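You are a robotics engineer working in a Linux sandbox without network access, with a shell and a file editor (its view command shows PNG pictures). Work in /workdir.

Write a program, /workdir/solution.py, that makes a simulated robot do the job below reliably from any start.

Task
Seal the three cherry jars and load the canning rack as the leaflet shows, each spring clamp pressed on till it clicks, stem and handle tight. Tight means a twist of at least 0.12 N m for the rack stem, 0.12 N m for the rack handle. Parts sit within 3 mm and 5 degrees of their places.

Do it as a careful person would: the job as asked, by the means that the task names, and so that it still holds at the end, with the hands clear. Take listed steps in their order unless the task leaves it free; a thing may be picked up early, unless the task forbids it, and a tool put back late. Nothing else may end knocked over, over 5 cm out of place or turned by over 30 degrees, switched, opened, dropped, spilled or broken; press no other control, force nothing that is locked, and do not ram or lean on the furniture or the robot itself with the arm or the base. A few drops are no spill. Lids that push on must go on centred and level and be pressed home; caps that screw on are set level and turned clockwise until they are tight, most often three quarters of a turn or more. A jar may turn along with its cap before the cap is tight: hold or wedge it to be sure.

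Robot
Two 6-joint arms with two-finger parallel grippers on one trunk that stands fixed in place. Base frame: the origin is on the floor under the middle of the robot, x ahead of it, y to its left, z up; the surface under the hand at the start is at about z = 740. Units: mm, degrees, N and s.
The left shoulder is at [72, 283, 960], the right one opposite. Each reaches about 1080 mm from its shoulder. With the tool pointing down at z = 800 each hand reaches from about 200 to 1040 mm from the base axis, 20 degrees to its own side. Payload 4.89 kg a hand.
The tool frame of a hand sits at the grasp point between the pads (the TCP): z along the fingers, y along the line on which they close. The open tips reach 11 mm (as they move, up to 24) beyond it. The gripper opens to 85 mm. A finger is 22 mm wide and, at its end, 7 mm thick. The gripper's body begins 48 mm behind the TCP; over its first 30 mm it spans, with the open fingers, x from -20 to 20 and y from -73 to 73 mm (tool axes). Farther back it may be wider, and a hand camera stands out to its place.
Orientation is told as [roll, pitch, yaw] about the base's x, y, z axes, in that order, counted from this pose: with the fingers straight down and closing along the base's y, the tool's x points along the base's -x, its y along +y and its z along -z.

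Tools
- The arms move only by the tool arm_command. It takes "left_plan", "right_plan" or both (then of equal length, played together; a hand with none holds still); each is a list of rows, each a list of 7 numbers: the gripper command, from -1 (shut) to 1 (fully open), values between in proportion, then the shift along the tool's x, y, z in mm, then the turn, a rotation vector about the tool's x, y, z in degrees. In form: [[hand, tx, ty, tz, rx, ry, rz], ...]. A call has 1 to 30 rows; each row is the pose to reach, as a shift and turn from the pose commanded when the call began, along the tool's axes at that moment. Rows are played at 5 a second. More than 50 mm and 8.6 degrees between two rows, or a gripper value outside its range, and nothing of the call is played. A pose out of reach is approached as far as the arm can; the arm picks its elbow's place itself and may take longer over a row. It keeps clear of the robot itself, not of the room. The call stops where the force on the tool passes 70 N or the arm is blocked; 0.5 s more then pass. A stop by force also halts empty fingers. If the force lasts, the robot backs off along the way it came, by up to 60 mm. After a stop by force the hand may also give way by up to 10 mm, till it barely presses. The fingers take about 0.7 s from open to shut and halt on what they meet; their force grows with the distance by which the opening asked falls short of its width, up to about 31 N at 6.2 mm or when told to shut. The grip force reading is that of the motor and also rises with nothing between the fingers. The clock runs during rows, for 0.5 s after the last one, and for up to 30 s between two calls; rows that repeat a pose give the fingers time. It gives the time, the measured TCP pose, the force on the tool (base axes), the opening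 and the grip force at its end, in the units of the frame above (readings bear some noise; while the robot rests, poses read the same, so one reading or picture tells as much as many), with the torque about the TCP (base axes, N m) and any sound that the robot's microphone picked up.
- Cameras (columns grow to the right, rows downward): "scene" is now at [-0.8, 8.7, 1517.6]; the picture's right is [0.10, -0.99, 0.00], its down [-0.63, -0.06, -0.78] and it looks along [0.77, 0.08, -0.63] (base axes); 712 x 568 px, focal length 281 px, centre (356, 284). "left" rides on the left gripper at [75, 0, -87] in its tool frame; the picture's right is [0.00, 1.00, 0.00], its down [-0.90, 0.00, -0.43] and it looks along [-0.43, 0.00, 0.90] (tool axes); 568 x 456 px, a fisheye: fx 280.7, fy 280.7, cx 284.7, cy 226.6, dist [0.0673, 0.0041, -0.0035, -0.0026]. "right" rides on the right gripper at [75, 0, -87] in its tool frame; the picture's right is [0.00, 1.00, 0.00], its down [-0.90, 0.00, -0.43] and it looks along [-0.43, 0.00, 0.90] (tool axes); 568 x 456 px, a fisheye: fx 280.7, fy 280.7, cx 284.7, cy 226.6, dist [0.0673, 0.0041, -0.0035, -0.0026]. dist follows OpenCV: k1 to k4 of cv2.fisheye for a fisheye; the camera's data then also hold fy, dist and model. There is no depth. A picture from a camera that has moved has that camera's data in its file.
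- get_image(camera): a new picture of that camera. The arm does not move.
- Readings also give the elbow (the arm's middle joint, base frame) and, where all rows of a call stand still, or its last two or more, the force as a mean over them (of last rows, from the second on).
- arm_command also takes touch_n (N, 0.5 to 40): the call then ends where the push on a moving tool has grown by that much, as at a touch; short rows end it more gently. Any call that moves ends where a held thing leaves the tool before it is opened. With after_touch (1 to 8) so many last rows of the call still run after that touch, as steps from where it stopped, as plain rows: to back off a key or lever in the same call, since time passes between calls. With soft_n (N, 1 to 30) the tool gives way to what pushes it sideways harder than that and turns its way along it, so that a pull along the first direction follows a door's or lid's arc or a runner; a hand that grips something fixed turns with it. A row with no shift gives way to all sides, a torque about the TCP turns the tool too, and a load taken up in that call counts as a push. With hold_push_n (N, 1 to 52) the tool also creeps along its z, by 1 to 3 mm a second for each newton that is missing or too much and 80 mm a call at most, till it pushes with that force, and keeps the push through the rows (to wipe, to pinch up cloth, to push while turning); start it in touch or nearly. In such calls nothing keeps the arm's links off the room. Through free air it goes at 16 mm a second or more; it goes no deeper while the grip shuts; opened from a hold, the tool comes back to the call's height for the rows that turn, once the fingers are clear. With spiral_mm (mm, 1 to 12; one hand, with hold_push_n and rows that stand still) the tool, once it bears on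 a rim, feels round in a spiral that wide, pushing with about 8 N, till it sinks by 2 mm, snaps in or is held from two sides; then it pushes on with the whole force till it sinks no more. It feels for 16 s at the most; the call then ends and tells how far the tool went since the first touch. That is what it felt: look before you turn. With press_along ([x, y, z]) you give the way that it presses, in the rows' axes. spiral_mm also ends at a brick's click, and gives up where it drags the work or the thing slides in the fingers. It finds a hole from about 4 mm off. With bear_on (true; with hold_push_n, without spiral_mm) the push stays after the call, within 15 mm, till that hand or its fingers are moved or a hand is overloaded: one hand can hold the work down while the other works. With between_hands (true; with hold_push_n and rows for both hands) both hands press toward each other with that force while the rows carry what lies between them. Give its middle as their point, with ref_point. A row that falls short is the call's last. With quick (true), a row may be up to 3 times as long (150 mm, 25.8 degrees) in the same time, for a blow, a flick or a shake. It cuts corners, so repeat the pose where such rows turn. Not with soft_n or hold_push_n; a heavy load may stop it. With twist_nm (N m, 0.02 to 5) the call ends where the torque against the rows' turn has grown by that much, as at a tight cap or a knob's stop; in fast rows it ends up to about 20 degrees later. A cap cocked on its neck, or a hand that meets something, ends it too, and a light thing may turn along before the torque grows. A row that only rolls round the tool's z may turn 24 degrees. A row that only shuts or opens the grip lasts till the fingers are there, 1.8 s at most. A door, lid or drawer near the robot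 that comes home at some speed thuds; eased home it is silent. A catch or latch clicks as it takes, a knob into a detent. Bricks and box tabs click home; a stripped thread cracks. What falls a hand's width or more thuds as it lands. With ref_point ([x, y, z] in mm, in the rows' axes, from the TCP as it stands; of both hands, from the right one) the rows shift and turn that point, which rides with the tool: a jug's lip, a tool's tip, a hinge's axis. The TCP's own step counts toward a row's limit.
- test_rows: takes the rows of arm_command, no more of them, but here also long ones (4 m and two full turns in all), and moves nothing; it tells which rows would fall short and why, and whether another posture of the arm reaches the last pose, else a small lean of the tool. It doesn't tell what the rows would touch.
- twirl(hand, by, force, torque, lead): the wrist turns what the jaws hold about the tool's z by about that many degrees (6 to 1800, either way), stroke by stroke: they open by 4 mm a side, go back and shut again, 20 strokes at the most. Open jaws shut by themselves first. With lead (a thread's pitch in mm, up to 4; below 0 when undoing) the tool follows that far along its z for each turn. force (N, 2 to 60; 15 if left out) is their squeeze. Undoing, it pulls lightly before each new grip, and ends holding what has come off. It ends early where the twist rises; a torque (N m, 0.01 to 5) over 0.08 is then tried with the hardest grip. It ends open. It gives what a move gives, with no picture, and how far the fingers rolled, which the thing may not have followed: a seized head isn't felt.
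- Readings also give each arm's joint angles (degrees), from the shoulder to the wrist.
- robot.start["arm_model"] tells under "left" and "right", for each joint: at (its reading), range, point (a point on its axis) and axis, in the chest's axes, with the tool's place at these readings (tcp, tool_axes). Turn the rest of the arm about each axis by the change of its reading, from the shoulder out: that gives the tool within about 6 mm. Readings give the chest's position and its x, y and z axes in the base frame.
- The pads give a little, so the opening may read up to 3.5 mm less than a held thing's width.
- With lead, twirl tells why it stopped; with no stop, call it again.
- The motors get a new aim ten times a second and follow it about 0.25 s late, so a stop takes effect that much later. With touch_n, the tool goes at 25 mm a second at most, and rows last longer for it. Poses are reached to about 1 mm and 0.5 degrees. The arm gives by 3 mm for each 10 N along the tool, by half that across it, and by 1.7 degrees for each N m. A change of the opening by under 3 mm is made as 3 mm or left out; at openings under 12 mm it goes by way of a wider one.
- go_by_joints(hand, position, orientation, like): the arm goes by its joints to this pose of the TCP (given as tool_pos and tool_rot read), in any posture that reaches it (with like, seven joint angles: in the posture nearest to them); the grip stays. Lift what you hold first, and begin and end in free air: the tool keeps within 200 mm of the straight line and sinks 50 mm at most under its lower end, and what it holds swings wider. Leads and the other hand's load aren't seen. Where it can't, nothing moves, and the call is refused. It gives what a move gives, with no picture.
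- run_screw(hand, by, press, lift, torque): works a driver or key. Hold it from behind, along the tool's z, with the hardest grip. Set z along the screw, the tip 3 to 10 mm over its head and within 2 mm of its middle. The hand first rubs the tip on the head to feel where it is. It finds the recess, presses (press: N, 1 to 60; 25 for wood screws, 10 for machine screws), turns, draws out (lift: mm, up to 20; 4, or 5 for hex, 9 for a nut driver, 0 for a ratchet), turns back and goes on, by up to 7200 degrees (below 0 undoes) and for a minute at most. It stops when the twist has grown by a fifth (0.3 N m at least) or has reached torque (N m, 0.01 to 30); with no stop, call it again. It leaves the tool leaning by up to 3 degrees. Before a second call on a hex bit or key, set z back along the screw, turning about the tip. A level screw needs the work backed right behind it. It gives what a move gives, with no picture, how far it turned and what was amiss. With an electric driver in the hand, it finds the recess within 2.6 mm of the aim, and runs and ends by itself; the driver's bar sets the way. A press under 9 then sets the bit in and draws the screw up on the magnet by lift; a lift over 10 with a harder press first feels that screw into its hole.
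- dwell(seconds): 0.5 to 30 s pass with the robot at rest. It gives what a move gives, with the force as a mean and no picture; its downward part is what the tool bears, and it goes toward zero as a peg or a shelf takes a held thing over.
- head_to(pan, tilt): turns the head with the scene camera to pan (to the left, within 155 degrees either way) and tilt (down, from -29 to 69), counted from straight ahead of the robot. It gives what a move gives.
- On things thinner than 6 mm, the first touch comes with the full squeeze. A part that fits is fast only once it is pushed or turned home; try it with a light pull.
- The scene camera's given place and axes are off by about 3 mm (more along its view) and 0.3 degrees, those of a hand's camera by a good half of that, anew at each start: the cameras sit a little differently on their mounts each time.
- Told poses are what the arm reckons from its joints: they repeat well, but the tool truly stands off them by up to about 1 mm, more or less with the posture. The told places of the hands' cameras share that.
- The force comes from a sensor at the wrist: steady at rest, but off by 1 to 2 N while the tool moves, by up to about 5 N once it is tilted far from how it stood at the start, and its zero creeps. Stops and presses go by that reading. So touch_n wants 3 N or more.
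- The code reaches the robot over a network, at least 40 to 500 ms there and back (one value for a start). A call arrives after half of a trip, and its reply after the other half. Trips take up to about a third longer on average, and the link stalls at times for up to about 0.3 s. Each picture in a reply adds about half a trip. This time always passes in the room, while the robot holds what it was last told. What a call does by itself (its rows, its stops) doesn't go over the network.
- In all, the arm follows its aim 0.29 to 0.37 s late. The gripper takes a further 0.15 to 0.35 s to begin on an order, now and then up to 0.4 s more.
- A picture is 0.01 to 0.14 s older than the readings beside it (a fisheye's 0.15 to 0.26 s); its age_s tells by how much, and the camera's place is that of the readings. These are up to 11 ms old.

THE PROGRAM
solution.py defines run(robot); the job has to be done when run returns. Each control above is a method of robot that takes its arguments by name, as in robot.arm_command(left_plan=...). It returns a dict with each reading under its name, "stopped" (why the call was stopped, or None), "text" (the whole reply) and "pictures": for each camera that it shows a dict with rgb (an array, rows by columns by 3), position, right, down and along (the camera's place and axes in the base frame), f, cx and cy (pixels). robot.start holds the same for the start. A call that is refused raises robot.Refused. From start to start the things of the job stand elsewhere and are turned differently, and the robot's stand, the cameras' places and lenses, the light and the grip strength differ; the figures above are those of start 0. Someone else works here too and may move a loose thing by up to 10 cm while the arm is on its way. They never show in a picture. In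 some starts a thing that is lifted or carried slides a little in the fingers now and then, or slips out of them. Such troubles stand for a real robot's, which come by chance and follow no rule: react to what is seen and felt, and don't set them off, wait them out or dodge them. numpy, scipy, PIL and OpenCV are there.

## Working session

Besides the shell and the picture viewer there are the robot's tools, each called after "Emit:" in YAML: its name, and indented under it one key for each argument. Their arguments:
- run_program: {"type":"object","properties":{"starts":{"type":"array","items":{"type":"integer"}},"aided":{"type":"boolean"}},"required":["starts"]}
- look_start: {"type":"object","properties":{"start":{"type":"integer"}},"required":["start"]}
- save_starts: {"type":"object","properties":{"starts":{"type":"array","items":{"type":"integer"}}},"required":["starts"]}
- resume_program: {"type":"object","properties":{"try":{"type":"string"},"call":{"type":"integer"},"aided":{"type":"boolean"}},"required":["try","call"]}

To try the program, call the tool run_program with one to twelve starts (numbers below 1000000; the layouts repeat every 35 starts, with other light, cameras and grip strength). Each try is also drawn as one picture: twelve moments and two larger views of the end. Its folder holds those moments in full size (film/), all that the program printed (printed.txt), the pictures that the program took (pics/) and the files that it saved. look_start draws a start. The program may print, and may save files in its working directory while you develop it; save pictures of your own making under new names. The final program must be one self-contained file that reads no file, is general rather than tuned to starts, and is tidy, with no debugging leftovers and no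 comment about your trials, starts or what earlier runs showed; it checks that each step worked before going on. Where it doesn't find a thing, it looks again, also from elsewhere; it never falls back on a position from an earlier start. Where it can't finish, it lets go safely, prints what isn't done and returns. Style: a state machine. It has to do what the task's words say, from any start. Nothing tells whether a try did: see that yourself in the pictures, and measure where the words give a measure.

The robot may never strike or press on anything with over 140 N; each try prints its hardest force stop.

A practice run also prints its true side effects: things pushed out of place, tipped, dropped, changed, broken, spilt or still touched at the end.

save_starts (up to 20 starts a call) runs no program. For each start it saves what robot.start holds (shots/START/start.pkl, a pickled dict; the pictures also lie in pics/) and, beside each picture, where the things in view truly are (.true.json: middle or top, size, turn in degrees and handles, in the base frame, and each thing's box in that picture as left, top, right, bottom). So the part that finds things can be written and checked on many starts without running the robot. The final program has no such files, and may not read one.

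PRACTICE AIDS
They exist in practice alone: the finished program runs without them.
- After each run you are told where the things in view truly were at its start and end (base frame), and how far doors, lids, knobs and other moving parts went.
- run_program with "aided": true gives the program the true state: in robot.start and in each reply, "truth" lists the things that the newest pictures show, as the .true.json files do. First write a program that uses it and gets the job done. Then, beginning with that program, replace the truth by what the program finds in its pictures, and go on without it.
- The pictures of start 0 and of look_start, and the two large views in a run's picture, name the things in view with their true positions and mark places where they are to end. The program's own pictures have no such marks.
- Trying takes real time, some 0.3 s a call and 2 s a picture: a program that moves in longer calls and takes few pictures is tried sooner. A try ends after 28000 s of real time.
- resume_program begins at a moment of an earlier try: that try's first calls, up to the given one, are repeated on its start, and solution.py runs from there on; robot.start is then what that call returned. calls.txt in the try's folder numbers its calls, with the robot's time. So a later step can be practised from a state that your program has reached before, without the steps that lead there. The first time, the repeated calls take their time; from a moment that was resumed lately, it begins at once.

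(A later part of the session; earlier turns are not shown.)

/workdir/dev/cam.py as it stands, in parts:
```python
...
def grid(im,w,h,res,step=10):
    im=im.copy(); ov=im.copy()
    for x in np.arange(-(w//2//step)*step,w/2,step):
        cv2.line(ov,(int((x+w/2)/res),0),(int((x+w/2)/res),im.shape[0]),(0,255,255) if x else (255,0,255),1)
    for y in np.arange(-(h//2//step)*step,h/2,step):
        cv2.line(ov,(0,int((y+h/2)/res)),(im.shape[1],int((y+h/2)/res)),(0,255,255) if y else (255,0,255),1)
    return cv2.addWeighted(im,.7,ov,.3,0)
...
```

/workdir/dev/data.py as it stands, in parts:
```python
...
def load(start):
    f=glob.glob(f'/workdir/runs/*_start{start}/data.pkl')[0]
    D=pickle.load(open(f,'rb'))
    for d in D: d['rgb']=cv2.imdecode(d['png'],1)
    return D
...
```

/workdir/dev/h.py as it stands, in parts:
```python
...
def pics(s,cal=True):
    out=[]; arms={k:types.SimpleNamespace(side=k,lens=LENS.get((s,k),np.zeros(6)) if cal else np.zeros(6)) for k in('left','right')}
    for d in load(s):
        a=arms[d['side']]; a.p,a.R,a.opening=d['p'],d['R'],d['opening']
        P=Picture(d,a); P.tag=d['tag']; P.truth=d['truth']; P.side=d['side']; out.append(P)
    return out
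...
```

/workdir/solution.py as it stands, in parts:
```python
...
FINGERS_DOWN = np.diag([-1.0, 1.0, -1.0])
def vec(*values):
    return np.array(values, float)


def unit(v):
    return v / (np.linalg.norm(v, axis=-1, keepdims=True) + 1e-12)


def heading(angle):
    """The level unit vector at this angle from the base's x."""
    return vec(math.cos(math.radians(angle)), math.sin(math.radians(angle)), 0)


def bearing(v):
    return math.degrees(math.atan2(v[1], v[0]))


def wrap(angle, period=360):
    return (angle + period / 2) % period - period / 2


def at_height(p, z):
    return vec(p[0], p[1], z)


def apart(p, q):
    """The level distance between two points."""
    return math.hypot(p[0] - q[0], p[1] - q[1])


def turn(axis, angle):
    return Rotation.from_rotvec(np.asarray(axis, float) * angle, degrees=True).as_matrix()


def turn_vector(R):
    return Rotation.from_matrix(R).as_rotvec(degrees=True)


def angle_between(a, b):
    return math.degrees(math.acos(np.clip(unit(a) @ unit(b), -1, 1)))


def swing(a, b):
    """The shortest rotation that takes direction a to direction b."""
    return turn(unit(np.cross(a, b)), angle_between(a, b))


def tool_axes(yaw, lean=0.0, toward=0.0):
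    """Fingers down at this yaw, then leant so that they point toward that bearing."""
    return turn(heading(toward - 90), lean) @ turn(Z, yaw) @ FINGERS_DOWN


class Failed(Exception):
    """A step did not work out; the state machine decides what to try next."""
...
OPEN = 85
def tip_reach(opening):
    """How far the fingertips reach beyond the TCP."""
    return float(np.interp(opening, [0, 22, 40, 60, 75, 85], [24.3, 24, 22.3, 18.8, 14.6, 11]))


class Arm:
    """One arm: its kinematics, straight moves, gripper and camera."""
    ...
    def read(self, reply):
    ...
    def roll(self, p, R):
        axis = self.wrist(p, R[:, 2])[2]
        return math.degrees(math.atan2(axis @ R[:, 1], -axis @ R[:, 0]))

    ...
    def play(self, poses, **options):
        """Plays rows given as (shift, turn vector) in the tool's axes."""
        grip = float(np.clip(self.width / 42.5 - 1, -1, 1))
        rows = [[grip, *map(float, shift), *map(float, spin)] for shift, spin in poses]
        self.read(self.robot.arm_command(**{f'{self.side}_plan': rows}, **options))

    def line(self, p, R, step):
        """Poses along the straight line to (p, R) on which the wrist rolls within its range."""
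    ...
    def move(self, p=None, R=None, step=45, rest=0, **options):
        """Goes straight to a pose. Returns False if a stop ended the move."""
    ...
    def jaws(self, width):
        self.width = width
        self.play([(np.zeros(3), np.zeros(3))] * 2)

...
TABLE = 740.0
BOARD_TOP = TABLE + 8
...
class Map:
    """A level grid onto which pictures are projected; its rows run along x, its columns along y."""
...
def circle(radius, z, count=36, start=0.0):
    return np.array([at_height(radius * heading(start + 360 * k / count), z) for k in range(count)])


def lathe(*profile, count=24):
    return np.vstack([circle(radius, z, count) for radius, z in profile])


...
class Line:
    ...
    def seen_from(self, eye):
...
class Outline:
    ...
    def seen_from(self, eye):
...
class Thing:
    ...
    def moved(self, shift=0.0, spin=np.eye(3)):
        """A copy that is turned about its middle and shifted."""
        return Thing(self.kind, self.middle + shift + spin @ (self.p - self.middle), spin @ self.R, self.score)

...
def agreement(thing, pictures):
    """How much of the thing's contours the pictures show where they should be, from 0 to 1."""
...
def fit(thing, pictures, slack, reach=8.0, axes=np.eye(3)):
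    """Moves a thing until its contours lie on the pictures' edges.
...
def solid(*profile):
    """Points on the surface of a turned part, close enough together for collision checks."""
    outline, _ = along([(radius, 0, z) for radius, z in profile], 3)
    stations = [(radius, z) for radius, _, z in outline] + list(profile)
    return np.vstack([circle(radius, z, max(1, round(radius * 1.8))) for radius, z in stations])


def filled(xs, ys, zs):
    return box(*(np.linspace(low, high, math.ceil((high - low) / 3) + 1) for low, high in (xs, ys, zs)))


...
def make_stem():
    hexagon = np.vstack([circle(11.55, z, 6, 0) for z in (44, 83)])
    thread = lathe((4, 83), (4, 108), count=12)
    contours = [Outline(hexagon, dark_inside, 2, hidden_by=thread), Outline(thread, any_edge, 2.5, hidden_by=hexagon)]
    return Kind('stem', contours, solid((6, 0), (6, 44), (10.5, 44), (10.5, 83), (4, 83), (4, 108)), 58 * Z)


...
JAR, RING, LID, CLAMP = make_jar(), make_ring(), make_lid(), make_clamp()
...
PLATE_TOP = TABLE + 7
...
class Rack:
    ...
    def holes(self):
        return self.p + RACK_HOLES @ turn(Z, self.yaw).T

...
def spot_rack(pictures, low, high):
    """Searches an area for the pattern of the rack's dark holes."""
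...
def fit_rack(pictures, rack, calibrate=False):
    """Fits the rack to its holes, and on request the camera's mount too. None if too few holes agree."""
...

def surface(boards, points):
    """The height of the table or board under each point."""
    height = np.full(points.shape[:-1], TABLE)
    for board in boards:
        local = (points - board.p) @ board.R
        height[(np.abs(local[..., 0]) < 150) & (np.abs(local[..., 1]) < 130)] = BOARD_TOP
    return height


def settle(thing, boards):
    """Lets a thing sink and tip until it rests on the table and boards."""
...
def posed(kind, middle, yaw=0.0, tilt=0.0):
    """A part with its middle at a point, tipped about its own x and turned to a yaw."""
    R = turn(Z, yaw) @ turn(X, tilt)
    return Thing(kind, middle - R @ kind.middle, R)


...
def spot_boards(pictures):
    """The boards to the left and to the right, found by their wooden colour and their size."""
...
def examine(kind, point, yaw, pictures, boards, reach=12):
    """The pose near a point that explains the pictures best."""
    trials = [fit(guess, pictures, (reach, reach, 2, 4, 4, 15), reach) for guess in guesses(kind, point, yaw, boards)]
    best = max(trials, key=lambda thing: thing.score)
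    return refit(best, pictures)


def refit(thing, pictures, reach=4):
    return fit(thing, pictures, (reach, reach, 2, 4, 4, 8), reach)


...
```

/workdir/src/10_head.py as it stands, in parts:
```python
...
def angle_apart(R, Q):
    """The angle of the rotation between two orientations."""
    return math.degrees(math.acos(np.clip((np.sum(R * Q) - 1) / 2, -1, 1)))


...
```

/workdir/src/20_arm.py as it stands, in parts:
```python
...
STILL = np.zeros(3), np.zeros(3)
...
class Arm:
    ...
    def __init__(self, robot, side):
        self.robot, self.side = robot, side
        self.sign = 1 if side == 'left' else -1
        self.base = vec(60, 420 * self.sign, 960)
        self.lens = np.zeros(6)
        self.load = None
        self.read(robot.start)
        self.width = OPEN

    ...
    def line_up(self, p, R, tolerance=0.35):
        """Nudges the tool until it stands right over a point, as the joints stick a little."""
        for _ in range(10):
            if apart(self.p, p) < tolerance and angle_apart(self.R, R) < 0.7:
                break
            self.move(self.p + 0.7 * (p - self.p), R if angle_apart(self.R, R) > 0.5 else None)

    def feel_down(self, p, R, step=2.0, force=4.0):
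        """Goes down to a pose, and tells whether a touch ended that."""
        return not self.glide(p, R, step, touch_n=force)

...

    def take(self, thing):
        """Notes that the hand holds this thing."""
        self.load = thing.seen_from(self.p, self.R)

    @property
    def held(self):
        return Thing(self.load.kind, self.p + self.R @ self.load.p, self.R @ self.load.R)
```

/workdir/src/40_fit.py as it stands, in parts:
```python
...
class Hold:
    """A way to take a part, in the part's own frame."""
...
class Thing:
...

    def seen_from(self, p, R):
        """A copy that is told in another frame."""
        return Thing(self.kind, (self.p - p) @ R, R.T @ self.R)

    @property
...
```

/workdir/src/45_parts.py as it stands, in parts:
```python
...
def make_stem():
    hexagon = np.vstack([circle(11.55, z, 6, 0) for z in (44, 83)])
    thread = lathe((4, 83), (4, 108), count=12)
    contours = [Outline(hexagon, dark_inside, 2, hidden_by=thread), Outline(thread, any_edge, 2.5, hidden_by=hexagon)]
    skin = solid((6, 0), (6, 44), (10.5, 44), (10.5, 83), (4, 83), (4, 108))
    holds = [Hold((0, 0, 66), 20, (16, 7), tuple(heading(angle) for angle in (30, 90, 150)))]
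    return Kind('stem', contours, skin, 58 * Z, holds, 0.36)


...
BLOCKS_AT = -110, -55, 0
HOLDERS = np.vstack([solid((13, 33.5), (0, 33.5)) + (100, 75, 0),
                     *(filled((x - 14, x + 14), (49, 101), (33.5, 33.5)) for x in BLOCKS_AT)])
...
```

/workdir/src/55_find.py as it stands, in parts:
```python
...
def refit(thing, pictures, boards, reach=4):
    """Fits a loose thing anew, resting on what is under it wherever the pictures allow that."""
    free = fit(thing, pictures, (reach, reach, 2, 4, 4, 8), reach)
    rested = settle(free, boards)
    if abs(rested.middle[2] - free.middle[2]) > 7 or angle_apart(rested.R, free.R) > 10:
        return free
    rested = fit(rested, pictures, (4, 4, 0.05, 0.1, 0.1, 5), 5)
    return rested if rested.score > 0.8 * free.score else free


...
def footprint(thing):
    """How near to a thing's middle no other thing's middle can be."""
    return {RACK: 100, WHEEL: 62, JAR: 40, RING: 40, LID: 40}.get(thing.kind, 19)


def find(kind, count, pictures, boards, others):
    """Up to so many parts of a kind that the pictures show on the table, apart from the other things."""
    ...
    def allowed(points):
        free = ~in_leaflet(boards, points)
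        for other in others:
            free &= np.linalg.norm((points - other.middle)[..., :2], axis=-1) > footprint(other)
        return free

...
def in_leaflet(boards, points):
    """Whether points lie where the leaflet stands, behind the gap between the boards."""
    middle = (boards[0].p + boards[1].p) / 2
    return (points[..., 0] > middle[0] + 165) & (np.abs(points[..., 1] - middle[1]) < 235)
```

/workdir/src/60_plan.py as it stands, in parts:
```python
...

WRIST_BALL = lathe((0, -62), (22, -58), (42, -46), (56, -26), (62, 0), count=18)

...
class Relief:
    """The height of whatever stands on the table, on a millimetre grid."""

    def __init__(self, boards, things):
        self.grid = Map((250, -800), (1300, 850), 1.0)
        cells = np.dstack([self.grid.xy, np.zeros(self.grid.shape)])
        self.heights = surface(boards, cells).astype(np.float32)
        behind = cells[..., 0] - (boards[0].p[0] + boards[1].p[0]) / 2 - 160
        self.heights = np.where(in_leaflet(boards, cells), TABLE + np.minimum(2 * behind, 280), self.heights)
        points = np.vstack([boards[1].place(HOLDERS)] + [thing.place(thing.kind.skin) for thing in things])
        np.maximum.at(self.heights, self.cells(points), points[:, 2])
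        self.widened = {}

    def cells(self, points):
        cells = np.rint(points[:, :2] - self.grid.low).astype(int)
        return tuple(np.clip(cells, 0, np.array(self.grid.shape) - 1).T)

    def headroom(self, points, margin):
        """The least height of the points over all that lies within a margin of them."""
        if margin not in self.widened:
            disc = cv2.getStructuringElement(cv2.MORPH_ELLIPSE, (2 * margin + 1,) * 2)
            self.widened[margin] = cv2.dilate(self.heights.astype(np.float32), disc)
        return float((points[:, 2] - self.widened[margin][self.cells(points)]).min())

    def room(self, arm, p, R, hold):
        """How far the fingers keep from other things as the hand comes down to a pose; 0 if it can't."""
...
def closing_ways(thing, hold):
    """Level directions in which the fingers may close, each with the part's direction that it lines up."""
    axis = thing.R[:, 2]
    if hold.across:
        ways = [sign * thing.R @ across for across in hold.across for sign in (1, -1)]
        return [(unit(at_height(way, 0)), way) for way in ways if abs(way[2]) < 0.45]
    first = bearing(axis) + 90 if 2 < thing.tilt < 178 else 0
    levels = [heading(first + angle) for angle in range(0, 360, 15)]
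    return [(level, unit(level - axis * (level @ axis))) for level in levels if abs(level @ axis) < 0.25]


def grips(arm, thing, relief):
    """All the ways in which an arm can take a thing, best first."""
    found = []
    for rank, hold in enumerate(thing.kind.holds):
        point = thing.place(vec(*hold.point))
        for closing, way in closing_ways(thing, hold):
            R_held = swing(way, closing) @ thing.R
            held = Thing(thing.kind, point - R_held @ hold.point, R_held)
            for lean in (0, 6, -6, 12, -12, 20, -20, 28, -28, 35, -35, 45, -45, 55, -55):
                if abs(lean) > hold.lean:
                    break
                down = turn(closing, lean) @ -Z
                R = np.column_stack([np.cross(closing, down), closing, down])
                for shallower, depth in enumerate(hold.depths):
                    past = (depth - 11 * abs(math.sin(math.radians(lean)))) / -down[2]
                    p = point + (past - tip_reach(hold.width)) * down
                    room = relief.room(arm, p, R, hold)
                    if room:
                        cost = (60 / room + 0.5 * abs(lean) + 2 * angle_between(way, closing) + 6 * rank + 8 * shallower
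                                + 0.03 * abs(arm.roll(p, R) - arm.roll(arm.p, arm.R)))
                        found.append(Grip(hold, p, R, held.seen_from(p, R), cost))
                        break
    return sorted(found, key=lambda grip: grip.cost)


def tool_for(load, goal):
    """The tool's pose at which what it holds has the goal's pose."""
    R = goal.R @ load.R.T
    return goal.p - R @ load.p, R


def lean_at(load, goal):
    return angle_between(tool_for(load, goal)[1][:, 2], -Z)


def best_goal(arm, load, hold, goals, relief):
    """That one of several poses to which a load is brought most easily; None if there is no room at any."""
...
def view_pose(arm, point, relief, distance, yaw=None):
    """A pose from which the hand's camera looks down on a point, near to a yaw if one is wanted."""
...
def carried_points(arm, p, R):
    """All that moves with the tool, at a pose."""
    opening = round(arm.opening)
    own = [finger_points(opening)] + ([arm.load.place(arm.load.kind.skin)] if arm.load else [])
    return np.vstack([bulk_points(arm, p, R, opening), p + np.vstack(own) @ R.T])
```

```bash
cd /workdir
cat > dev/ed.py <<'E'
def sub(f,a,b):
    import glob
    f=glob.glob('/workdir/src/%s*.py'%f)[0] if not f.endswith('.py') else f
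    s=open(f).read(); assert s.count(a)==1,(f,a,s.count(a)); open(f,'w').write(s.replace(a,b))
E
cd dev; python3 - <<'E'
from ed import sub
sub('45',"circle(11.55, z, 6, 0) for z in (44, 83)","circle(11.2, z, 6) for z in (52, 87)")
sub('45',"lathe((4, 83), (4, 108), count=12)","lathe((4, 87), (4, 107.5), count=12)")
sub('45',"solid((6, 0), (6, 44), (10.5, 44), (10.5, 83), (4, 83), (4, 108))","solid((6, 0), (6, 52), (10.5, 52), (10.5, 87), (4, 87), (4, 108), (0, 108))")
sub('45',"Hold((0, 0, 66), 20, (16, 7)","Hold((0, 0, 69), 20, (16, 7)")
sub('45',"58 * Z, holds, 0.36)","58 * Z, holds, 0.42)")
sub('55','''    rested = settle(free, boards)
''','''    if thing.kind is STEM and free.tilt < 15:
        return fit(posed(STEM, at_height(free.middle, BOARD_TOP + 58), free.yaw), pictures, LEVEL, 8)
    rested = settle(free, boards)
''')
sub('55',"fit(rested, pictures, (4, 4, 0.05, 0.1, 0.1, 5), 5)","fit(rested, pictures, LEVEL, 5)")
sub('55',"def surface(boards","LEVEL = 4, 4, 0.05, 0.1, 0.1, 5     # the slack of a thing whose height and tilt are known\n\n\ndef surface(boards")
sub('55','''            free &= np.linalg.norm((points - other.middle)[..., :2], axis=-1) > footprint(other)
''','''            for core in other.place(np.outer((12, 37, 62), Z)) if other.kind is JAR else [other.middle]:
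                free &= np.linalg.norm((points - core)[..., :2], axis=-1) > footprint(other)
''')
sub('60',"if abs(way[2]) < 0.45]","if abs(way[2]) < 0.55]")
sub('60','''    def __init__(self, boards, things):
        self.grid = Map((250, -800), (1300, 850), 1.0)
        cells = np.dstack([self.grid.xy, np.zeros(self.grid.shape)])
        self.heights = surface(boards, cells).astype(np.float32)
        behind = cells[..., 0] - (boards[0].p[0] + boards[1].p[0]) / 2 - 160
        self.heights = np.where(in_leaflet(boards, cells), TABLE + np.minimum(2 * behind, 280), self.heights)
        points = np.vstack([boards[1].place(HOLDERS)] + [thing.place(thing.kind.skin) for thing in things])
        np.maximum.at(self.heights, self.cells(points), points[:, 2])
        self.widened = {}

    def cells(self, points):
        cells = np.rint(points[:, :2] - self.grid.low).astype(int)
        return tuple(np.clip(cells, 0, np.array(self.grid.shape) - 1).T)

    def headroom(self, points, margin):
        """The least height of the points over all that lies within a margin of them."""
        if margin not in self.widened:
            disc = cv2.getStructuringElement(cv2.MORPH_ELLIPSE, (2 * margin + 1,) * 2)
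            self.widened[margin] = cv2.dilate(self.heights.astype(np.float32), disc)
''','''    LOW, SHAPE = vec(250, -800), (1050, 1650)

    def __init__(self, boards, things):
        self.heights = np.full(self.SHAPE, TABLE if boards else TALLEST, np.float32)
        self.widened = {}
        if boards:
            middle = (boards[0].p + boards[1].p) / 2
            leaflet = filled((0, 200), (-225, 225), (0, 0), 2.5)
            leaflet[:, 2] = np.minimum(2 * leaflet[:, 0], 280)
            points = np.vstack([leaflet + middle + 160 * X, boards[0].place(RAILS), boards[1].place(HOLDERS),
                                *(board.place(BOARD_FACE) for board in boards),
                                *(thing.place(thing.kind.skin) for thing in things)])
            np.maximum.at(self.heights, self.cells(points), points[:, 2])

    def cells(self, points):
        return tuple(np.clip(np.rint(points[:, :2] - self.LOW).astype(int), 0, np.array(self.SHAPE) - 1).T)

    def headroom(self, points, margin):
        """The least height of the points over all that lies within a margin of them."""
        if margin not in self.widened:
            disc = cv2.getStructuringElement(cv2.MORPH_ELLIPSE, (2 * margin + 1,) * 2)
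            self.widened[margin] = cv2.dilate(self.heights, disc)
''')
sub('60',"WRIST_BALL =","TALLEST = TABLE + 128\nWRIST_BALL =")
sub('45','''HOLDERS = np''','''BOARD_FACE = filled((-150, 150), (-130, 130), (8, 8), 2)
RAILS = np.vstack([filled((x - 26, x + 26), (y - 3, y + 3), (16, 16), 2) for x in (-100, 0, 100) for y in (-13, 13)])
HOLDERS = np''')
sub('60','''def lean_at(load, goal):''','''def stood_on(load, place, up):
    """Poses, at all yaws, in which a load rests on a place with this direction of its own pointing up."""
    R = swing(FINGERS_DOWN @ load.R @ up, Z) @ FINGERS_DOWN @ load.R
    thing = Thing(load.kind, np.zeros(3), R)
    thing = thing.moved(place - at_height(thing.middle, thing.place(thing.kind.skin)[:, 2].min()))
    return [thing.moved(0, turn(Z, yaw)) for yaw in range(0, 360, 20)]


def lean_at(load, goal):''')
sub('20','''    def take(self, thing):
        """Notes that the hand holds this thing."""
        self.load = thing.seen_from(self.p, self.R)

''','')
sub('20',"        self.load = None\n        self.read","        self.load = self.hold = None     # what the hand holds, in the tool's frame, and by which hold\n        self.read")
sub('20',"        return Thing(self.load.kind, self.p + self.R @ self.load.p, self.R @ self.load.R)","        return self.load.carried_by(self.p, self.R)")
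sub('40','''    def seen_from(self, p, R):
        """A copy that is told in another frame."""
        return Thing(self.kind, (self.p - p) @ R, R.T @ self.R)
''','''    def within(self, p, R):
        """A copy that is told in the frame of a hand or of the rack."""
        return Thing(self.kind, (self.p - p) @ R, R.T @ self.R)

    def carried_by(self, p, R):
        """The reverse of within."""
        return Thing(self.kind, p + R @ self.p, R @ self.R)
''')
sub('60',"held.seen_from(p, R)","held.within(p, R)")
E
cat > ../src/70_bench.py <<'E'
# --------------------------------------------------------------------------- looking and handling

STOCK = {'left': {JAR: 3, RING: 3, LID: 3}, 'right': {WHEEL: 1, HANDLE: 1, STEM: 1, CLAMP: 3}}
SWEEPS = (250, 0, 0), (200, 50, -50), (200, -20, 60)    # the camera's distance, and a shift of the views
HOVER = 65


class Bench:
    """What is known of the things on the table, and the moves that look at them and handle them."""

    def __init__(self, robot):
        self.arms = self.left, self.right = Arm(robot, 'left'), Arm(robot, 'right')
        self.active = None
        self.boards, self.rack = [], None
        self.loose = []         # parts seen on the table
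        self.mounted = []       # parts on the rack, in the rack's frame
        self.sweeps = Counter()

    # ---- what stands where

    def on_rack(self, kind=None):
        return [part.carried_by(self.rack.p, self.rack.R) for part in self.mounted if kind in (None, part.kind)]

    def note_mounted(self, part):
        """Notes a part as being on the rack, in place of what was known of it."""
        part = part.within(self.rack.p, self.rack.R)
        same = [k for k, other in enumerate(self.mounted) if other.kind is part.kind and apart(other.p, part.p) < 25]
        if same:
            self.mounted[same[0]] = part
        else:
            self.mounted.append(part)

    def relief(self, without=None):
        things = self.loose + ([self.rack] + self.on_rack() if self.rack else [])
        carried = {arm.load.kind for arm in self.arms if arm.load} & {RACK}
        return Relief(self.boards, [thing for thing in things if thing is not without and thing.kind not in carried])

    def free_place(self, candidates, radius):
        """The first of some places on the bare table with enough room round it, or else the roomiest."""
        taken = np.vstack([thing.place(thing.kind.skin) for thing in self.loose + self.boards + [self.rack]
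                           if thing is not self.rack or radius < 100])
        return max(candidates, key=lambda place: min(radius, np.linalg.norm((taken - place)[:, :2], axis=1).min()))

    def spare_place(self, arm):
        """A place in front of an arm's board where a part can be put down and taken anew."""
        board = self.boards[arm is self.right]
        return self.free_place([board.p + vec(-x, y * arm.sign, 0) for x in (255, 290) for y in (0, 60, 120, -50)], 99)

    # ---- moving

    def use(self, arm):
        """Makes room for an arm by parking the other."""
        for other in self.arms:
            if other is not arm and self.active is not arm:
                self.park(other)
        self.active = arm

    def park(self, arm):
        self.travel(arm, vec(420, 460 * arm.sign, 1000), tool_axes(0))

    def travel(self, arm, p, R, rest=0):
        """Goes to a pose, or as near over it as is free, high enough to clear all on the way."""
        relief = self.relief()
        poses = [(arm.p, arm.R)] + arm.line((arm.p, arm.R), (p, R), 15)
        shiftable = [thing for thing in self.loose if thing.kind is not STEM and any(apart(thing.p, q) < 220 for q, _ in poses)]
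        floor = max([BOARD_TOP] + [thing.place(thing.kind.skin)[:, 2].max() for thing in shiftable]) + 10
        lowest, level = 0, 0
        for q, Q in poses:
            points = carried_points(arm, q, Q)
            lowest = q[2] + 14 - relief.headroom(points, 14)
            level = max(level, lowest, q[2] + floor - points[:, 2].min())
        p = at_height(p, max(p[2], lowest))
        if level > arm.p[2] + 2:
            arm.move(at_height(arm.p, level))
        if level > p[2] + 2:
            arm.move(at_height(p, level), R)
        arm.move(p, R, rest=rest)

    # ---- looking

    def look(self, arm, point, distance=170, yaw=None):
        self.use(arm)
        self.travel(arm, *view_pose(arm, point, self.relief(), distance, yaw), rest=2)
        return arm.picture()

    def sweep(self, arm):
        """Pictures of an arm's side of the table, taken from other places each time."""
        distance, ahead, outward = SWEEPS[self.sweeps[arm] % len(SWEEPS)]
        self.sweeps[arm] += 1
        self.use(arm)
        arm.jaws(OPEN)
        xs = 470, 590, 710, 830, 930
        outer, inner = (470, 250) if arm is self.left else (-290, -70)
        points = [vec(x, outer, TABLE) for x in xs] + [vec(x, inner, TABLE) for x in xs[::-1]]
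        return [self.look(arm, point + vec(ahead, outward * arm.sign, 0), distance, 0) for point in points]

    def take_stock(self, pictures):
        """Finds all the parts on one arm's side that are not yet on the rack."""
        stock = STOCK[pictures[0].arm.side]
        self.loose = [thing for thing in self.loose if thing.kind not in stock]
        for kind, count in stock.items():
            missing = count - len(self.on_rack(kind))
            if missing:
                self.loose += find(kind, missing, pictures, self.boards, self.loose + [self.rack])

    def locate_rack(self, arm):
        """Finds the rack where it last was, or else round about. Returns the pictures that show it."""
        pictures = [self.look(arm, self.rack.p, 210)]
        rack = fit_rack(pictures, self.rack)
        for offsets in ([], [(-70, 0), (70, 0)], [(0, -90), (0, 90)]):
            if rack is None:
                pictures += [self.look(arm, self.rack.p + vec(x, y, 0), 280) for x, y in offsets]
                rack = spot_rack(pictures, self.rack.p - 240, self.rack.p + 240)
                rack = rack and fit_rack(pictures, rack)
        if rack is None:
            raise Failed('the rack is not to be seen')
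        self.rack = posed(RACK, at_height(rack.p, PLATE_TOP), self.rack.yaw + wrap(rack.yaw - self.rack.yaw, 120))
        return pictures

    def calibrate(self, arm):
        """Finds how a hand's camera sits on its mount, from views of the rack's holes."""
        self.locate_rack(arm)
        views = (-150, 170), (-80, 200), (0, 150), (70, 200), (140, 160)
        pictures = [self.look(arm, self.rack.p + 25 * heading(2 * yaw), distance, yaw) for yaw, distance in views]
        if not fit_rack(pictures, self.rack, calibrate=True):
            raise Failed(f'the {arm.side} camera does not make out the rack')

    def inspect(self, arm, kind):
        """Looks closely at the handiest part of a kind, and searches anew if none is where it was."""
        for _ in range(6):
            known = [thing for thing in self.loose if thing.kind is kind]
            if not known:
                self.take_stock(self.sweep(arm))
                continue
            thing = min(known, key=lambda thing: apart(thing.p, self.rack.p) + 200 * (thing.p[0] > self.boards[0].p[0] - 220))
            self.use(arm)
            arm.jaws(OPEN)
            picture = self.look(arm, thing.middle, 190 if kind in (JAR, STEM, WHEEL) else 160)
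            seen = self.look_anew(thing, [picture])
            if seen:
                return seen, picture
            self.forget(arm)
        raise Failed(f'no {kind.name} is to be found')

    def look_anew(self, thing, pictures):
        """Brings a loose thing's pose up to date. None if the newest picture does not show it there."""
        seen = max(refit(thing, pictures, self.boards, 8), examine(thing.kind, thing.middle, thing.yaw, pictures, self.boards),
                   key=score_of)
        self.loose.remove(thing)
        if agreement(seen, pictures[-1:]) < 0.85 * thing.kind.least_score:
            return None
        self.loose.append(seen)
        return seen

    def forget(self, arm):
        """Has the next part be searched for, as things on this side are no longer where they were."""
        self.stale = arm

    # ---- taking and putting down

    def plan(self, arm, thing, goals, lean):
        """A grip that brings a thing to one of the goals, or else nearer to that: upright, or to where there is room.

        Returns the grip, and the thing's own direction that is then to point up on the table (None for the goals).
        """
        relief = self.relief(without=thing)
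        options = grips(arm, thing, relief)
        if thing.tilt < 4 or thing.kind in (STEM, RING):
            for grip in options:
                if grip.hold.mounts and lean_at(grip.load, goals[0]) <= lean and best_goal(arm, grip.load, grip.hold, goals, relief):
                    return grip, None
        place = self.spare_place(arm)
        for upright in (True, False):
            ways = [(grip, up) for grip in options for up in ([Z] if upright else sideways(grip.load))]
            leans = [angle_between(grip.load.R @ up, -Z) for grip, up in ways]
            for k in np.argsort([grip.cost + 0.5 * lean for (grip, _), lean in zip(ways, leans)]):
                grip, up = ways[k]
                if leans[k] < 58 and best_goal(arm, grip.load, grip.hold, stood_on(grip.load, place, up), relief):
                    return grip, up
        raise Failed(f'there is no room to take the {thing.kind.name}')

    def fetch(self, arm, kind, goals, lean=21):
        """Takes a part so that it can go to one of the goals, putting it down and taking it anew if need be."""
        for _ in range(6):
            thing, picture = self.inspect(arm, kind)
            pictures = [picture]
            grip, up = self.plan(arm, thing, goals, lean)
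            for _ in range(3):
                arm.jaws(grip.hold.opening)
                self.travel(arm, grip.p + HOVER * Z, grip.R, rest=2)
                pictures.append(arm.picture())
                thing = self.look_anew(thing, pictures)
                if thing is None:
                    raise Failed(f'the {kind.name} is no longer where it was')
                last, (grip, up) = grip, self.plan(arm, thing, goals, lean)
                if grip.hold is last.hold and apart(grip.p, last.p) < 8 and angle_apart(grip.R, last.R) < 20:
                    break
            self.loose.remove(thing)
            self.grasp(arm, grip)
            if up is None:
                return
            self.put_aside(arm, up)
        raise Failed(f'the {kind.name} cannot be taken the right way')

    def grasp(self, arm, grip):
        """Comes straight down on a grip, and shuts the fingers."""
        name = grip.load.kind.name
        if arm.width != grip.hold.opening:
            arm.jaws(grip.hold.opening)
        arm.move(at_height(grip.p, arm.p[2]), grip.R)
        if arm.feel_down(grip.p + 8 * Z, grip.R, 5, 5):
            raise Failed(f'the fingers met something on their way to the {name}')
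        arm.line_up(grip.p + 8 * Z, grip.R, 0.5)
        if arm.feel_down(grip.p, grip.R) and arm.p[2] > grip.p[2] + 2:
            raise Failed(f'the fingers met something beside the {name}')
        thing = grip.load.carried_by(grip.p, grip.R)
        arm.jaws(0)
        if not max(1, grip.hold.width - 4.5) < arm.opening < grip.hold.width + 5:
            raise Failed(f'the fingers did not close on the {name}')
        arm.load, arm.hold = thing.within(arm.p, arm.R), grip.hold
        arm.load.p[1] = grip.load.p[1]

    def set_down(self, arm, goals):
        """Brings the load to one of some poses on the table and lets go of it there."""
        goal = best_goal(arm, arm.load, arm.hold, goals, self.relief())
        if goal is None:
            raise Failed(f'there is no room to put the {arm.load.kind.name} down')
        p, R = tool_for(arm.load, goal)
        self.travel(arm, p, R)
        if not (arm.feel_down(p + 6 * Z, R, 5, 5) or arm.feel_down(p - 8 * Z, R, 1.5, 3.5)):
            raise Failed(f'the {arm.load.kind.name} does not meet the table')
        self.release(arm)
        return goal

    def put_aside(self, arm, up):
        self.loose.append(self.set_down(arm, stood_on(arm.load, self.spare_place(arm), up)))

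    def release(self, arm):
        arm.jaws(arm.hold.opening)
        arm.move(arm.p + 20 * Z, step=10)
        arm.move(arm.p + (HOVER - 20) * Z, rest=2)


def sideways(load):
    """A load's own directions that may point up when it lies on its side."""
    if load.kind is CLAMP:
        return [Y, -Y]
    up = unit(np.cross(Z, load.R[1]))
    return [up, -up] if load.kind in (JAR, HANDLE) else []


E
cat > ../src/80_job.py <<'E'
# --------------------------------------------------------------------------- the job

class State(Enum):
    SURVEY = 'finding the things on the table'
    RACK = 'setting the rack within reach'
    CAMERAS = 'checking the cameras'
    STEM = 'screwing the stem in'
    JARS = 'seating the jars'
    RINGS = 'laying the rings on'
    LIDS = 'putting the lids on'
    CLAMPS = 'pressing the clamps on'
    WHEEL = 'putting the wheel on'
    HANDLE = 'screwing the handle on'
    DONE = 'done'


# For each part: the height of its foot over the rack's plate as it is let go, and how much higher it would meet a rim.
HEIGHTS = {STEM: (10.5, 6.5), JAR: (-0.5, 11.5), RING: (66, 7.5), LID: (68, 6), CLAMP: (58.5, 21), WHEEL: (91.5, 21.5),
           HANDLE: (108, 5)}
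FEELING_ROUND = np.vstack([np.zeros((1, 3)), circle(1.1, 0, 6), circle(2.2, 0, 9)])
TIGHT = 0.3     # N m


class Job:
    """The state machine: each state does one step, checks it, and names the state that follows."""

    def __init__(self, robot):
        self.robot, self.bench = robot, Bench(robot)
        self.steps = {State.SURVEY: self.survey, State.RACK: self.bring_rack, State.CAMERAS: self.check_cameras,
                      State.STEM: self.screw_stem, State.JARS: self.seat_jar, State.RINGS: self.lay_ring,
                      State.LIDS: self.put_lid, State.CLAMPS: self.press_clamp, State.WHEEL: self.put_wheel,
                      State.HANDLE: self.screw_handle}

    def run(self):
        state, failures = State.SURVEY, Counter()
        while state is not State.DONE:
            try:
                state = self.steps[state]()
            except (Failed, self.robot.Refused) as trouble:
                print(f'While {state.value}: {trouble}.')
                failures[state] += 1
                self.recover()
                if failures[state] > 2:
                    states = list(State)
                    print('Not done:', ', '.join(s.value for s in states[states.index(state):-1]))
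                    break
        for arm in self.bench.arms:
            self.bench.park(arm)

    def recover(self):
        """Lets go of whatever the working hand holds, and lifts it clear."""
        bench, arm = self.bench, self.bench.active
        if arm.load:
            arm.move(arm.p + 30 * Z)
            bench.put_aside(arm, Z if arm.held.tilt < 50 else arm.held.R[2])
        else:
            arm.jaws(max(arm.width, arm.opening + 10))
            arm.move(arm.p + 50 * Z, step=15)

    # ---- states

    def survey(self):
        bench = self.bench
        sides = [bench.sweep(arm) for arm in (bench.right, bench.left)]
        pictures = sides[0] + sides[1]
        boards = spot_boards(pictures)
        rack = spot_rack(pictures, (450, -250), (1050, 350))
        if not boards or not rack:
            raise Failed('the boards or the rack are not to be seen')
        bench.boards, bench.rack = boards, rack
        for side in sides:
            bench.take_stock(side)
        return State.RACK

    def bring_rack(self):
        """Sets the rack where both hands can stand upright over it, with one seat toward the robot."""
        bench = self.bench
        arm = min(bench.arms, key=lambda arm: apart(arm.base, bench.rack.p))
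        bench.locate_rack(arm)
        middle = (bench.boards[0].p + bench.boards[1].p) / 2
        place = bench.free_place([middle + vec(-x, y, 0) for x in (220, 255, 290) for y in (0, -30, 30, -60, 60)], 150)
        goals = [posed(RACK, at_height(place, PLATE_TOP), yaw) for yaw in (60, 180, 300)]
        if apart(bench.rack.p, place) < 25 and abs(wrap(bench.rack.yaw - 180, 120)) < 8:
            return State.CAMERAS
        for _ in range(2):
            relief = bench.relief(without=bench.rack)
            grip = next((grip for grip in grips(arm, bench.rack, relief) if best_goal(arm, grip.load, grip.hold, goals, relief)), None)
            if grip is None:
                raise Failed('there is no room to take the rack')
            arm.jaws(grip.hold.opening)
            bench.travel(arm, grip.p + HOVER * Z, grip.R, rest=2)
            rack = fit_rack([arm.picture()], bench.rack)
            if rack is None:
                raise Failed('the rack is no longer where it was')
            grip.p += at_height(rack.p - bench.rack.p, 0)
            break
        bench.grasp(arm, grip)
        bench.rack = bench.set_down(arm, goals)
        return State.RACK

    def check_cameras(self):
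        for arm in self.bench.arms:
            self.bench.calibrate(arm)
        return State.STEM

    def screw_stem(self):
        arm = self.bench.right
        if not self.bench.on_rack(STEM):
            self.mount(arm, STEM, None, range(0, 360, 20), lean=56)
        self.screw(arm, STEM, 60)
        return State.JARS

    def seat_jar(self):
        return self.fill_seats(self.bench.left, JAR, lambda seat: range(0, 360, 15), State.JARS, State.RINGS)

    def lay_ring(self):
        return self.fill_seats(self.bench.left, RING, lambda seat: [120 * seat], State.RINGS, State.LIDS)

    def put_lid(self):
        return self.fill_seats(self.bench.left, LID, lambda seat: range(0, 360, 15), State.LIDS, State.CLAMPS)

    def press_clamp(self):
        arm = self.bench.right
        across = 90 + 120 * self.front_seat()
        following = self.fill_seats(arm, CLAMP, lambda seat: (across, across + 180), State.CLAMPS, State.WHEEL)
        self.press(arm, self.bench.on_rack(CLAMP)[-1])
        return following

    def put_wheel(self):
        self.mount(self.bench.right, WHEEL, None, range(30, 360, 60))
        return State.HANDLE

    def screw_handle(self):
        arm = self.bench.right
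        if not self.bench.on_rack(HANDLE):
            self.mount(arm, HANDLE, None, range(0, 360, 20), lean=1)
        self.screw(arm, HANDLE, 36)
        return State.DONE

    # ---- fitting parts

    def front_seat(self):
        return int(self.bench.rack.place(SEATS)[:, 0].argmin())

    def fill_seats(self, arm, kind, yaws, state, following):
        seat = len(self.bench.on_rack(kind))
        self.mount(arm, kind, seat, yaws(seat))
        return state if seat < 2 else following

    def goals(self, kind, seat, yaws):
        """The poses that a part may have on the rack: on the stem, in a seat, or on that seat's jar."""
        rack = self.bench.rack
        place = rack.p if seat is None else rack.place(SEATS[seat]) if kind is JAR else self.bench.on_rack(JAR)[seat].p
        return [Thing(kind, at_height(place, PLATE_TOP + HEIGHTS[kind][0]), rack.R @ turn(Z, yaw)) for yaw in yaws]

    def mount(self, arm, kind, seat, yaws, lean=21):
        """Fetches a part, lowers it into its place, lets go, and sees that it sits there."""
        bench = self.bench
        bench.fetch(arm, kind, self.goals(kind, seat, yaws), lean)
        pictures = bench.locate_rack(arm)
        goals = self.goals(kind, seat, yaws)
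        goal = best_goal(arm, arm.load, arm.hold, goals, bench.relief())
        if goal is None:
            raise Failed(f'there is no room to fit the {kind.name}')
        yaws = [list(yaws)[goals.index(goal)]]
        p, R = tool_for(arm.load, goal)
        bench.travel(arm, p + (HEIGHTS[kind][1] + 15) * Z, R, rest=2)
        pictures.append(arm.picture())
        self.aim(arm, kind, seat, pictures)
        goal, = self.goals(kind, seat, yaws)
        self.insert(arm, goal)
        part = arm.held
        bench.release(arm)
        bench.note_mounted(goal)
        self.confirm(arm, goal)

    def aim(self, arm, kind, seat, pictures):
        bench = self.bench
        rack = fit_rack(pictures, bench.rack)
        if rack:
            bench.rack = posed(RACK, at_height(rack.p, PLATE_TOP), rack.yaw)
        if kind in (RING, LID, CLAMP):
            bench.note_mounted(fit(bench.on_rack(JAR)[seat], pictures, (1, 1, 0.05, 0.1, 0.1, 0.1), 4))

    def insert(self, arm, goal):
        """Lowers the load into its place; where it meets a rim, it is lifted and tried a little beside."""
        rim = HEIGHTS[goal.kind][1]
        p, R = tool_for(arm.load, goal)
        arm.move(at_height(p, arm.p[2]), R)
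        for offset in FEELING_ROUND:
            over = p + offset + (rim + 3) * Z
            if arm.p[2] < over[2]:
                arm.move(at_height(arm.p, over[2]), step=10)
            elif arm.feel_down(over, R, 5, 5):
                raise Failed(f'the {goal.kind.name} met something over its place')
            arm.line_up(over, R)
            arm.feel_down(p + offset - 4 * Z, R, 1.5)
            if arm.p[2] - p[2] < min(4, rim / 2):
                return
        raise Failed(f'the {goal.kind.name} does not go into its place')

    def confirm(self, arm, goal):
        pictures = [arm.picture(), self.bench.look(arm, goal.middle)]
        return fit(goal, pictures, (3, 3, 3, 6, 6, 6), 6)

    def press(self, arm, clamp):
        """Presses a clamp down with shut fingers until it clicks."""
        bench = self.bench
        arm.jaws(0)
        R = min((tool_axes(clamp.yaw + angle) for angle in (0, 180)), key=lambda R: abs(arm.roll(clamp.p, R)))
        p = clamp.place(29 * Z) + tip_reach(0) * Z
        bench.travel(arm, p, R)
        arm.line_up(p + 10 * Z, R, 0.6)
        if not arm.feel_down(p - 6 * Z, R):
            raise Failed('the fingers do not find the clamp')
        for push in (36, 51):
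            arm.play([STILL] * 12, hold_push_n=push)
            if 'snap' in arm.text:
                arm.move(arm.p + 30 * Z, step=15)
                return
        raise Failed('the clamp does not click')

    def screw(self, arm, kind, period):
        """Turns a part clockwise, stroke by stroke, until it is tight."""
        part, = self.bench.on_rack(kind)
        hold = kind.holds[0]
        p = part.place(vec(*hold.point)) + (tip_reach(hold.width) - hold.depths[0]) * Z
        yaw = part.yaw
        arm.jaws(hold.opening)
        for stroke in range(9):
            start = min((tool_axes(yaw + angle) for angle in range(0, 360, period)),
                        key=lambda R: (arm.roll(p, R) + 166) % 360)
            if stroke == 0:
                self.bench.travel(arm, p, start)
                if arm.feel_down(p, start, 4, 5):
                    raise Failed(f'the fingers met something on their way to the {kind.name}')
            else:
                arm.move(p, start)
            arm.line_up(p, start, 0.5)
            arm.jaws(0)
            if abs(arm.opening - hold.width) > 4:
                raise Failed(f'the fingers did not close on the {kind.name}')
            angles = np.linspace(0, 166 - arm.roll(arm.p, arm.R), 23)[1:]
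            arm.play([(np.zeros(3), angle * Z) for angle in angles], hold_push_n=8, twist_nm=0.2)
            p, yaw = arm.p, bearing(-arm.R[:, 0])
            if 'torque' in arm.stopped and self.tighten(arm):
                arm.hold = hold
                self.bench.release(arm)
                return
            arm.jaws(hold.opening)
        raise Failed(f'the {kind.name} does not get tight')

    def tighten(self, arm):
        """Turns slowly on, pressing down so that the rack stays put. Tells whether the twist has grown tight."""
        arm.play([STILL] * 5, hold_push_n=25)
        arm.play([(np.zeros(3), 0.6 * k * Z) for k in range(1, 13)] + [(np.zeros(3), 7.2 * Z)] * 3, hold_push_n=25, twist_nm=TIGHT)
        return abs(arm.moment[2]) > 0.2


def run(robot):
    Job(robot).run()
E
cat > ../exp/dev.py <<'E'


# ---- development logging
import pickle as _pk, time as _tm, traceback as _tb
np.set_printoptions(precision=1,suppress=True,linewidth=220)
class _D: calls=0; t=0; truth={}; pics=[]; f=None; job=None
def log(*a):
    if _D.f is None: _D.f=open('log.txt','w')
    print('%4d'%_D.calls,*[round(x,2) if isinstance(x,float) else x for x in a],file=_D.f,flush=True)
class _Spy:
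    def __init__(s,r): s._r=r; s.start=r.start; s.Refused=r.Refused
    def __getattr__(s,n):
        def f(**k):
            r=getattr(s._r,n)(**k); _D.calls+=1; _D.t=r.get('time',0); _D.last=r
            if 'heard' in r.get('text',''): log('  HEARD',r['text'].split('heard')[1][:60].split('\n')[0])
            if r.get('stopped') and 'as much as was asked' not in r['stopped']: log('  STOP',r['stopped'][:80])
            return r
        return f
def _d(t): return 'None' if t is None else '%s %s t%.0f y%.0f s%.2f'%(t.kind.name,t.p,t.tilt,t.yaw,t.score)
def _wrap(cls,name,after=None,before=None):
    old=getattr(cls,name)
    def new(*a,**k):
        if before: before(*a,**k)
        r=old(*a,**k)
        if after: after(r,*a,**k)
        return r
    setattr(cls,name,new)
def _pic(r,arm):
    d=dict(_D.last['pictures'][arm.side]); d.pop('rgb'); r.n=len(_D.pics)
    _D.pics.append(dict(data=d,side=arm.side,p=arm.p,R=arm.R,opening=arm.opening,lens=arm.lens,call=_D.calls,truth=_D.last.get('truth'),
        png=cv2.imencode('.jpg',r.rgb,[cv2.IMWRITE_JPEG_QUALITY,97,cv2.IMWRITE_JPEG_SAMPLING_FACTOR,cv2.IMWRITE_JPEG_SAMPLING_FACTOR_444])[1],
        held=arm.load and (arm.load.kind.name,arm.held.p,arm.held.R)))
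_wrap(Arm,'picture',_pic)
_wrap(Bench,'take_stock',lambda r,b,P:log('stock',' '.join('%s%d'%(t.kind.name[:2],t.score*100) for t in b.loose if t.kind in STOCK[P[0].arm.side])))
_wrap(Bench,'calibrate',lambda r,b,a:log('lens',a.side,a.lens[:3],a.lens[3:]*10))
_wrap(Bench,'look_anew',lambda r,b,t,P:log(' seen #%d'%P[-1].n,_d(r) if r else 'NOT '+_d(t)))
_wrap(Bench,'grasp',lambda r,b,a,g:log(' grasped op %.1f'%a.opening,'err',a.p-g.p),lambda b,a,g:log('GRASP',g.load.kind.name,'hold',[h is g.hold for h in g.load.kind.holds].index(True),'lean %.0f cost %.0f roll %.0f'%(angle_between(g.R[:,2],-Z),g.cost,a.roll(g.p,g.R))))
_wrap(Bench,'release',None,lambda b,a:log(' release',_d(a.held) if a.load else a.p,'lean %.0f'%angle_between(a.R[:,2],-Z),'F',a.force))
_wrap(Arm,'feel_down',lambda r,a,p,*x:r and log('  touch',a.held.p if a.load else a.p,'short %.1f'%(a.p[2]-p[2]),'F',a.force))
_wrap(Job,'confirm',lambda r,j,a,g:log(' confirm #%d'%(len(_D.pics)-1),_d(r),'d',r.p-g.p,'dyaw %.0f'%wrap(r.yaw-g.yaw)))
_wrap(Job,'insert',None,lambda j,a,g:log('INSERT #%d'%(len(_D.pics)-1),_d(g)))
def _aim(r,j,a,k,seat,P):
    h=a.held; s=fit(h,P[-1:],(4,.3,4,1,8,1),8,a.R)
    log(' inhand d',(s.p-h.p)@a.R,'r',turn_vector(s.R@h.R.T)@a.R,'s %.2f<-%.2f'%(s.score,agreement(h,P[-1:])),'rack',j.bench.rack.p[:2],'jar',j.bench.mounted[1+seat].p[:2]-SEATS[seat][:2] if k in(RING,LID,CLAMP) else '')
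_wrap(Job,'aim',_aim)
def _play(r,a,poses,**o):
    if 'hold_push_n' in o: log('  push',o['hold_push_n'],'rows',len(poses),a.p,'roll %.0f'%a.roll(a.p,a.R),'F',a.force,'M',np.round(a.moment*100),'op %.1f'%a.opening)
_wrap(Arm,'play',_play)
_wrap(Job,'recover',None,lambda j:log('RECOVER',_tb.format_exc().strip().split('\n')[-1][-110:]))
def run(robot):
    job=_D.job=Job(_Spy(robot))
    try: job.run()
    finally:
        log('END t %.0f pics %d cpu %.0f'%(_D.t,len(_D.pics),_tm.process_time())); _pk.dump(_D.pics,open('pics.pkl','wb'))
E
cat > ../mk.sh <<'E'
#!/bin/bash
cd /workdir; if [ "$1" = final ]; then cat src/*.py > solution.py; else cat src/*.py exp/${1:-dev}.py > solution.py; fi; python3 -m py_compile solution.py && (python3 -m pyflakes solution.py 2>/dev/null | head)
E
chmod +x ../mk.sh
python3 - <<'E'
from ed import sub
sub('70','''            known = [thing for thing in self.loose if thing.kind is kind]
            if not known:
''','''            known = [thing for thing in self.loose if thing.kind is kind]
            if not known or arm in self.in_doubt:
''')
sub('70','''            self.forget(arm)
        raise''','''            self.in_doubt.add(arm)
        raise''')
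sub('70','''    def forget(self, arm):
        """Has the next part be searched for, as things on this side are no longer where they were."""
        self.stale = arm

''','')
sub('70',"        self.sweeps = Counter()\n","        self.sweeps = Counter()\n        self.in_doubt = set()   # arms on whose side things are no longer where they were seen\n")
sub('70',"        self.loose = [thing for thing in self.loose if thing.kind not in stock]\n","        self.in_doubt.discard(pictures[0].arm)\n        self.loose = [thing for thing in self.loose if thing.kind not in stock]\n")
sub('80',"        bench, arm = self.bench, self.bench.active\n","        bench, arm = self.bench, self.bench.active\n        bench.in_doubt.add(arm)\n")
E
../mk.sh
```

```text
(no output)
```

Emit:
run_program:
  starts: [6]
  aided: true

```text
start 6: the program ran to its end; ended at 567 s after 329 calls; force stops 0; side effects: none; picture: runs/022_start6/film.png
truly, at the start (base frame, mm): canning rack middle [827.0, 24.0, 752.0], turned -98.0 degrees; cherry jar middle [700.0, 451.0, 785.0], turned -128.0 degrees; rubber ring middle [719.0, 346.0, 757.0], turned 180.0 degrees; glass lid middle [723.0, 258.0, 753.0], turned -90.0 degrees; cherry jar middle [823.0, 431.0, 785.0], turned -90.0 degrees; rubber ring middle [819.0, 346.0, 757.0], turned 180.0 degrees; glass lid middle [809.0, 231.0, 753.0], turned -149.0 degrees; cherry jar middle [960.0, 469.0, 785.0], turned 3.0 degrees; rubber ring middle [919.0, 346.0, 757.0], turned 180.0 degrees; glass lid middle [907.0, 221.0, 753.0], turned 54.0 degrees; retainer wheel middle [764.0, -345.0, 754.0], turned 81.0 degrees; spring clamp middle [715.0, -160.0, 768.0], turned -90.0 degrees; spring clamp middle [770.0, -160.0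, 768.0], turned -90.0 degrees; spring clamp middle [910.0, -225.0, 755.0], turned -29.0 degrees; rack stem middle [925.0, -160.0, 802.0], turned -90.0 degrees; rack handle middle [912.0, -317.0, 764.0], turned 31.0 degrees
truly, at the end (base frame, mm): canning rack middle [605.0, 57.0, 752.0], turned -139.0 degrees; cherry jar middle [700.0, 451.0, 785.0], turned -128.0 degrees; rubber ring middle [719.0, 346.0, 757.0], turned 180.0 degrees; glass lid middle [723.0, 258.0, 753.0], turned -90.0 degrees; cherry jar middle [823.0, 431.0, 785.0], turned -90.0 degrees; rubber ring middle [819.0, 346.0, 757.0], turned 180.0 degrees; glass lid middle [809.0, 231.0, 753.0], turned -149.0 degrees; cherry jar middle [960.0, 469.0, 785.0], turned 3.0 degrees; rubber ring middle [919.0, 346.0, 757.0], turned 180.0 degrees; glass lid middle [907.0, 221.0, 753.0], turned 54.0 degrees; retainer wheel middle [764.0, -345.0, 754.0], turned 81.0 degrees; spring clamp middle [715.0, -160.0, 768.0], turned -90.0 degrees; spring clamp middle [770.0, -160.0, 768.0], turned -90.0 degrees; spring clamp middle [910.0, -225.0, 755.0], turned -29.0 degrees; rack stem middle [605.0, 57.0, 806.0], turned -140.0 degrees; rack handle middle [912.0, -317.0, 764.0], turned 31.0 degrees
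While screwing the stem in: the stem does not get tight.
While screwing the stem in: the stem does not get tight.
While screwing the stem in: the stem does not get tight.
Not done: screwing the stem in, seating the jars, laying the rings on, putting the lids on, pressing the clamps on, putting the wheel on, screwing the handle on
```

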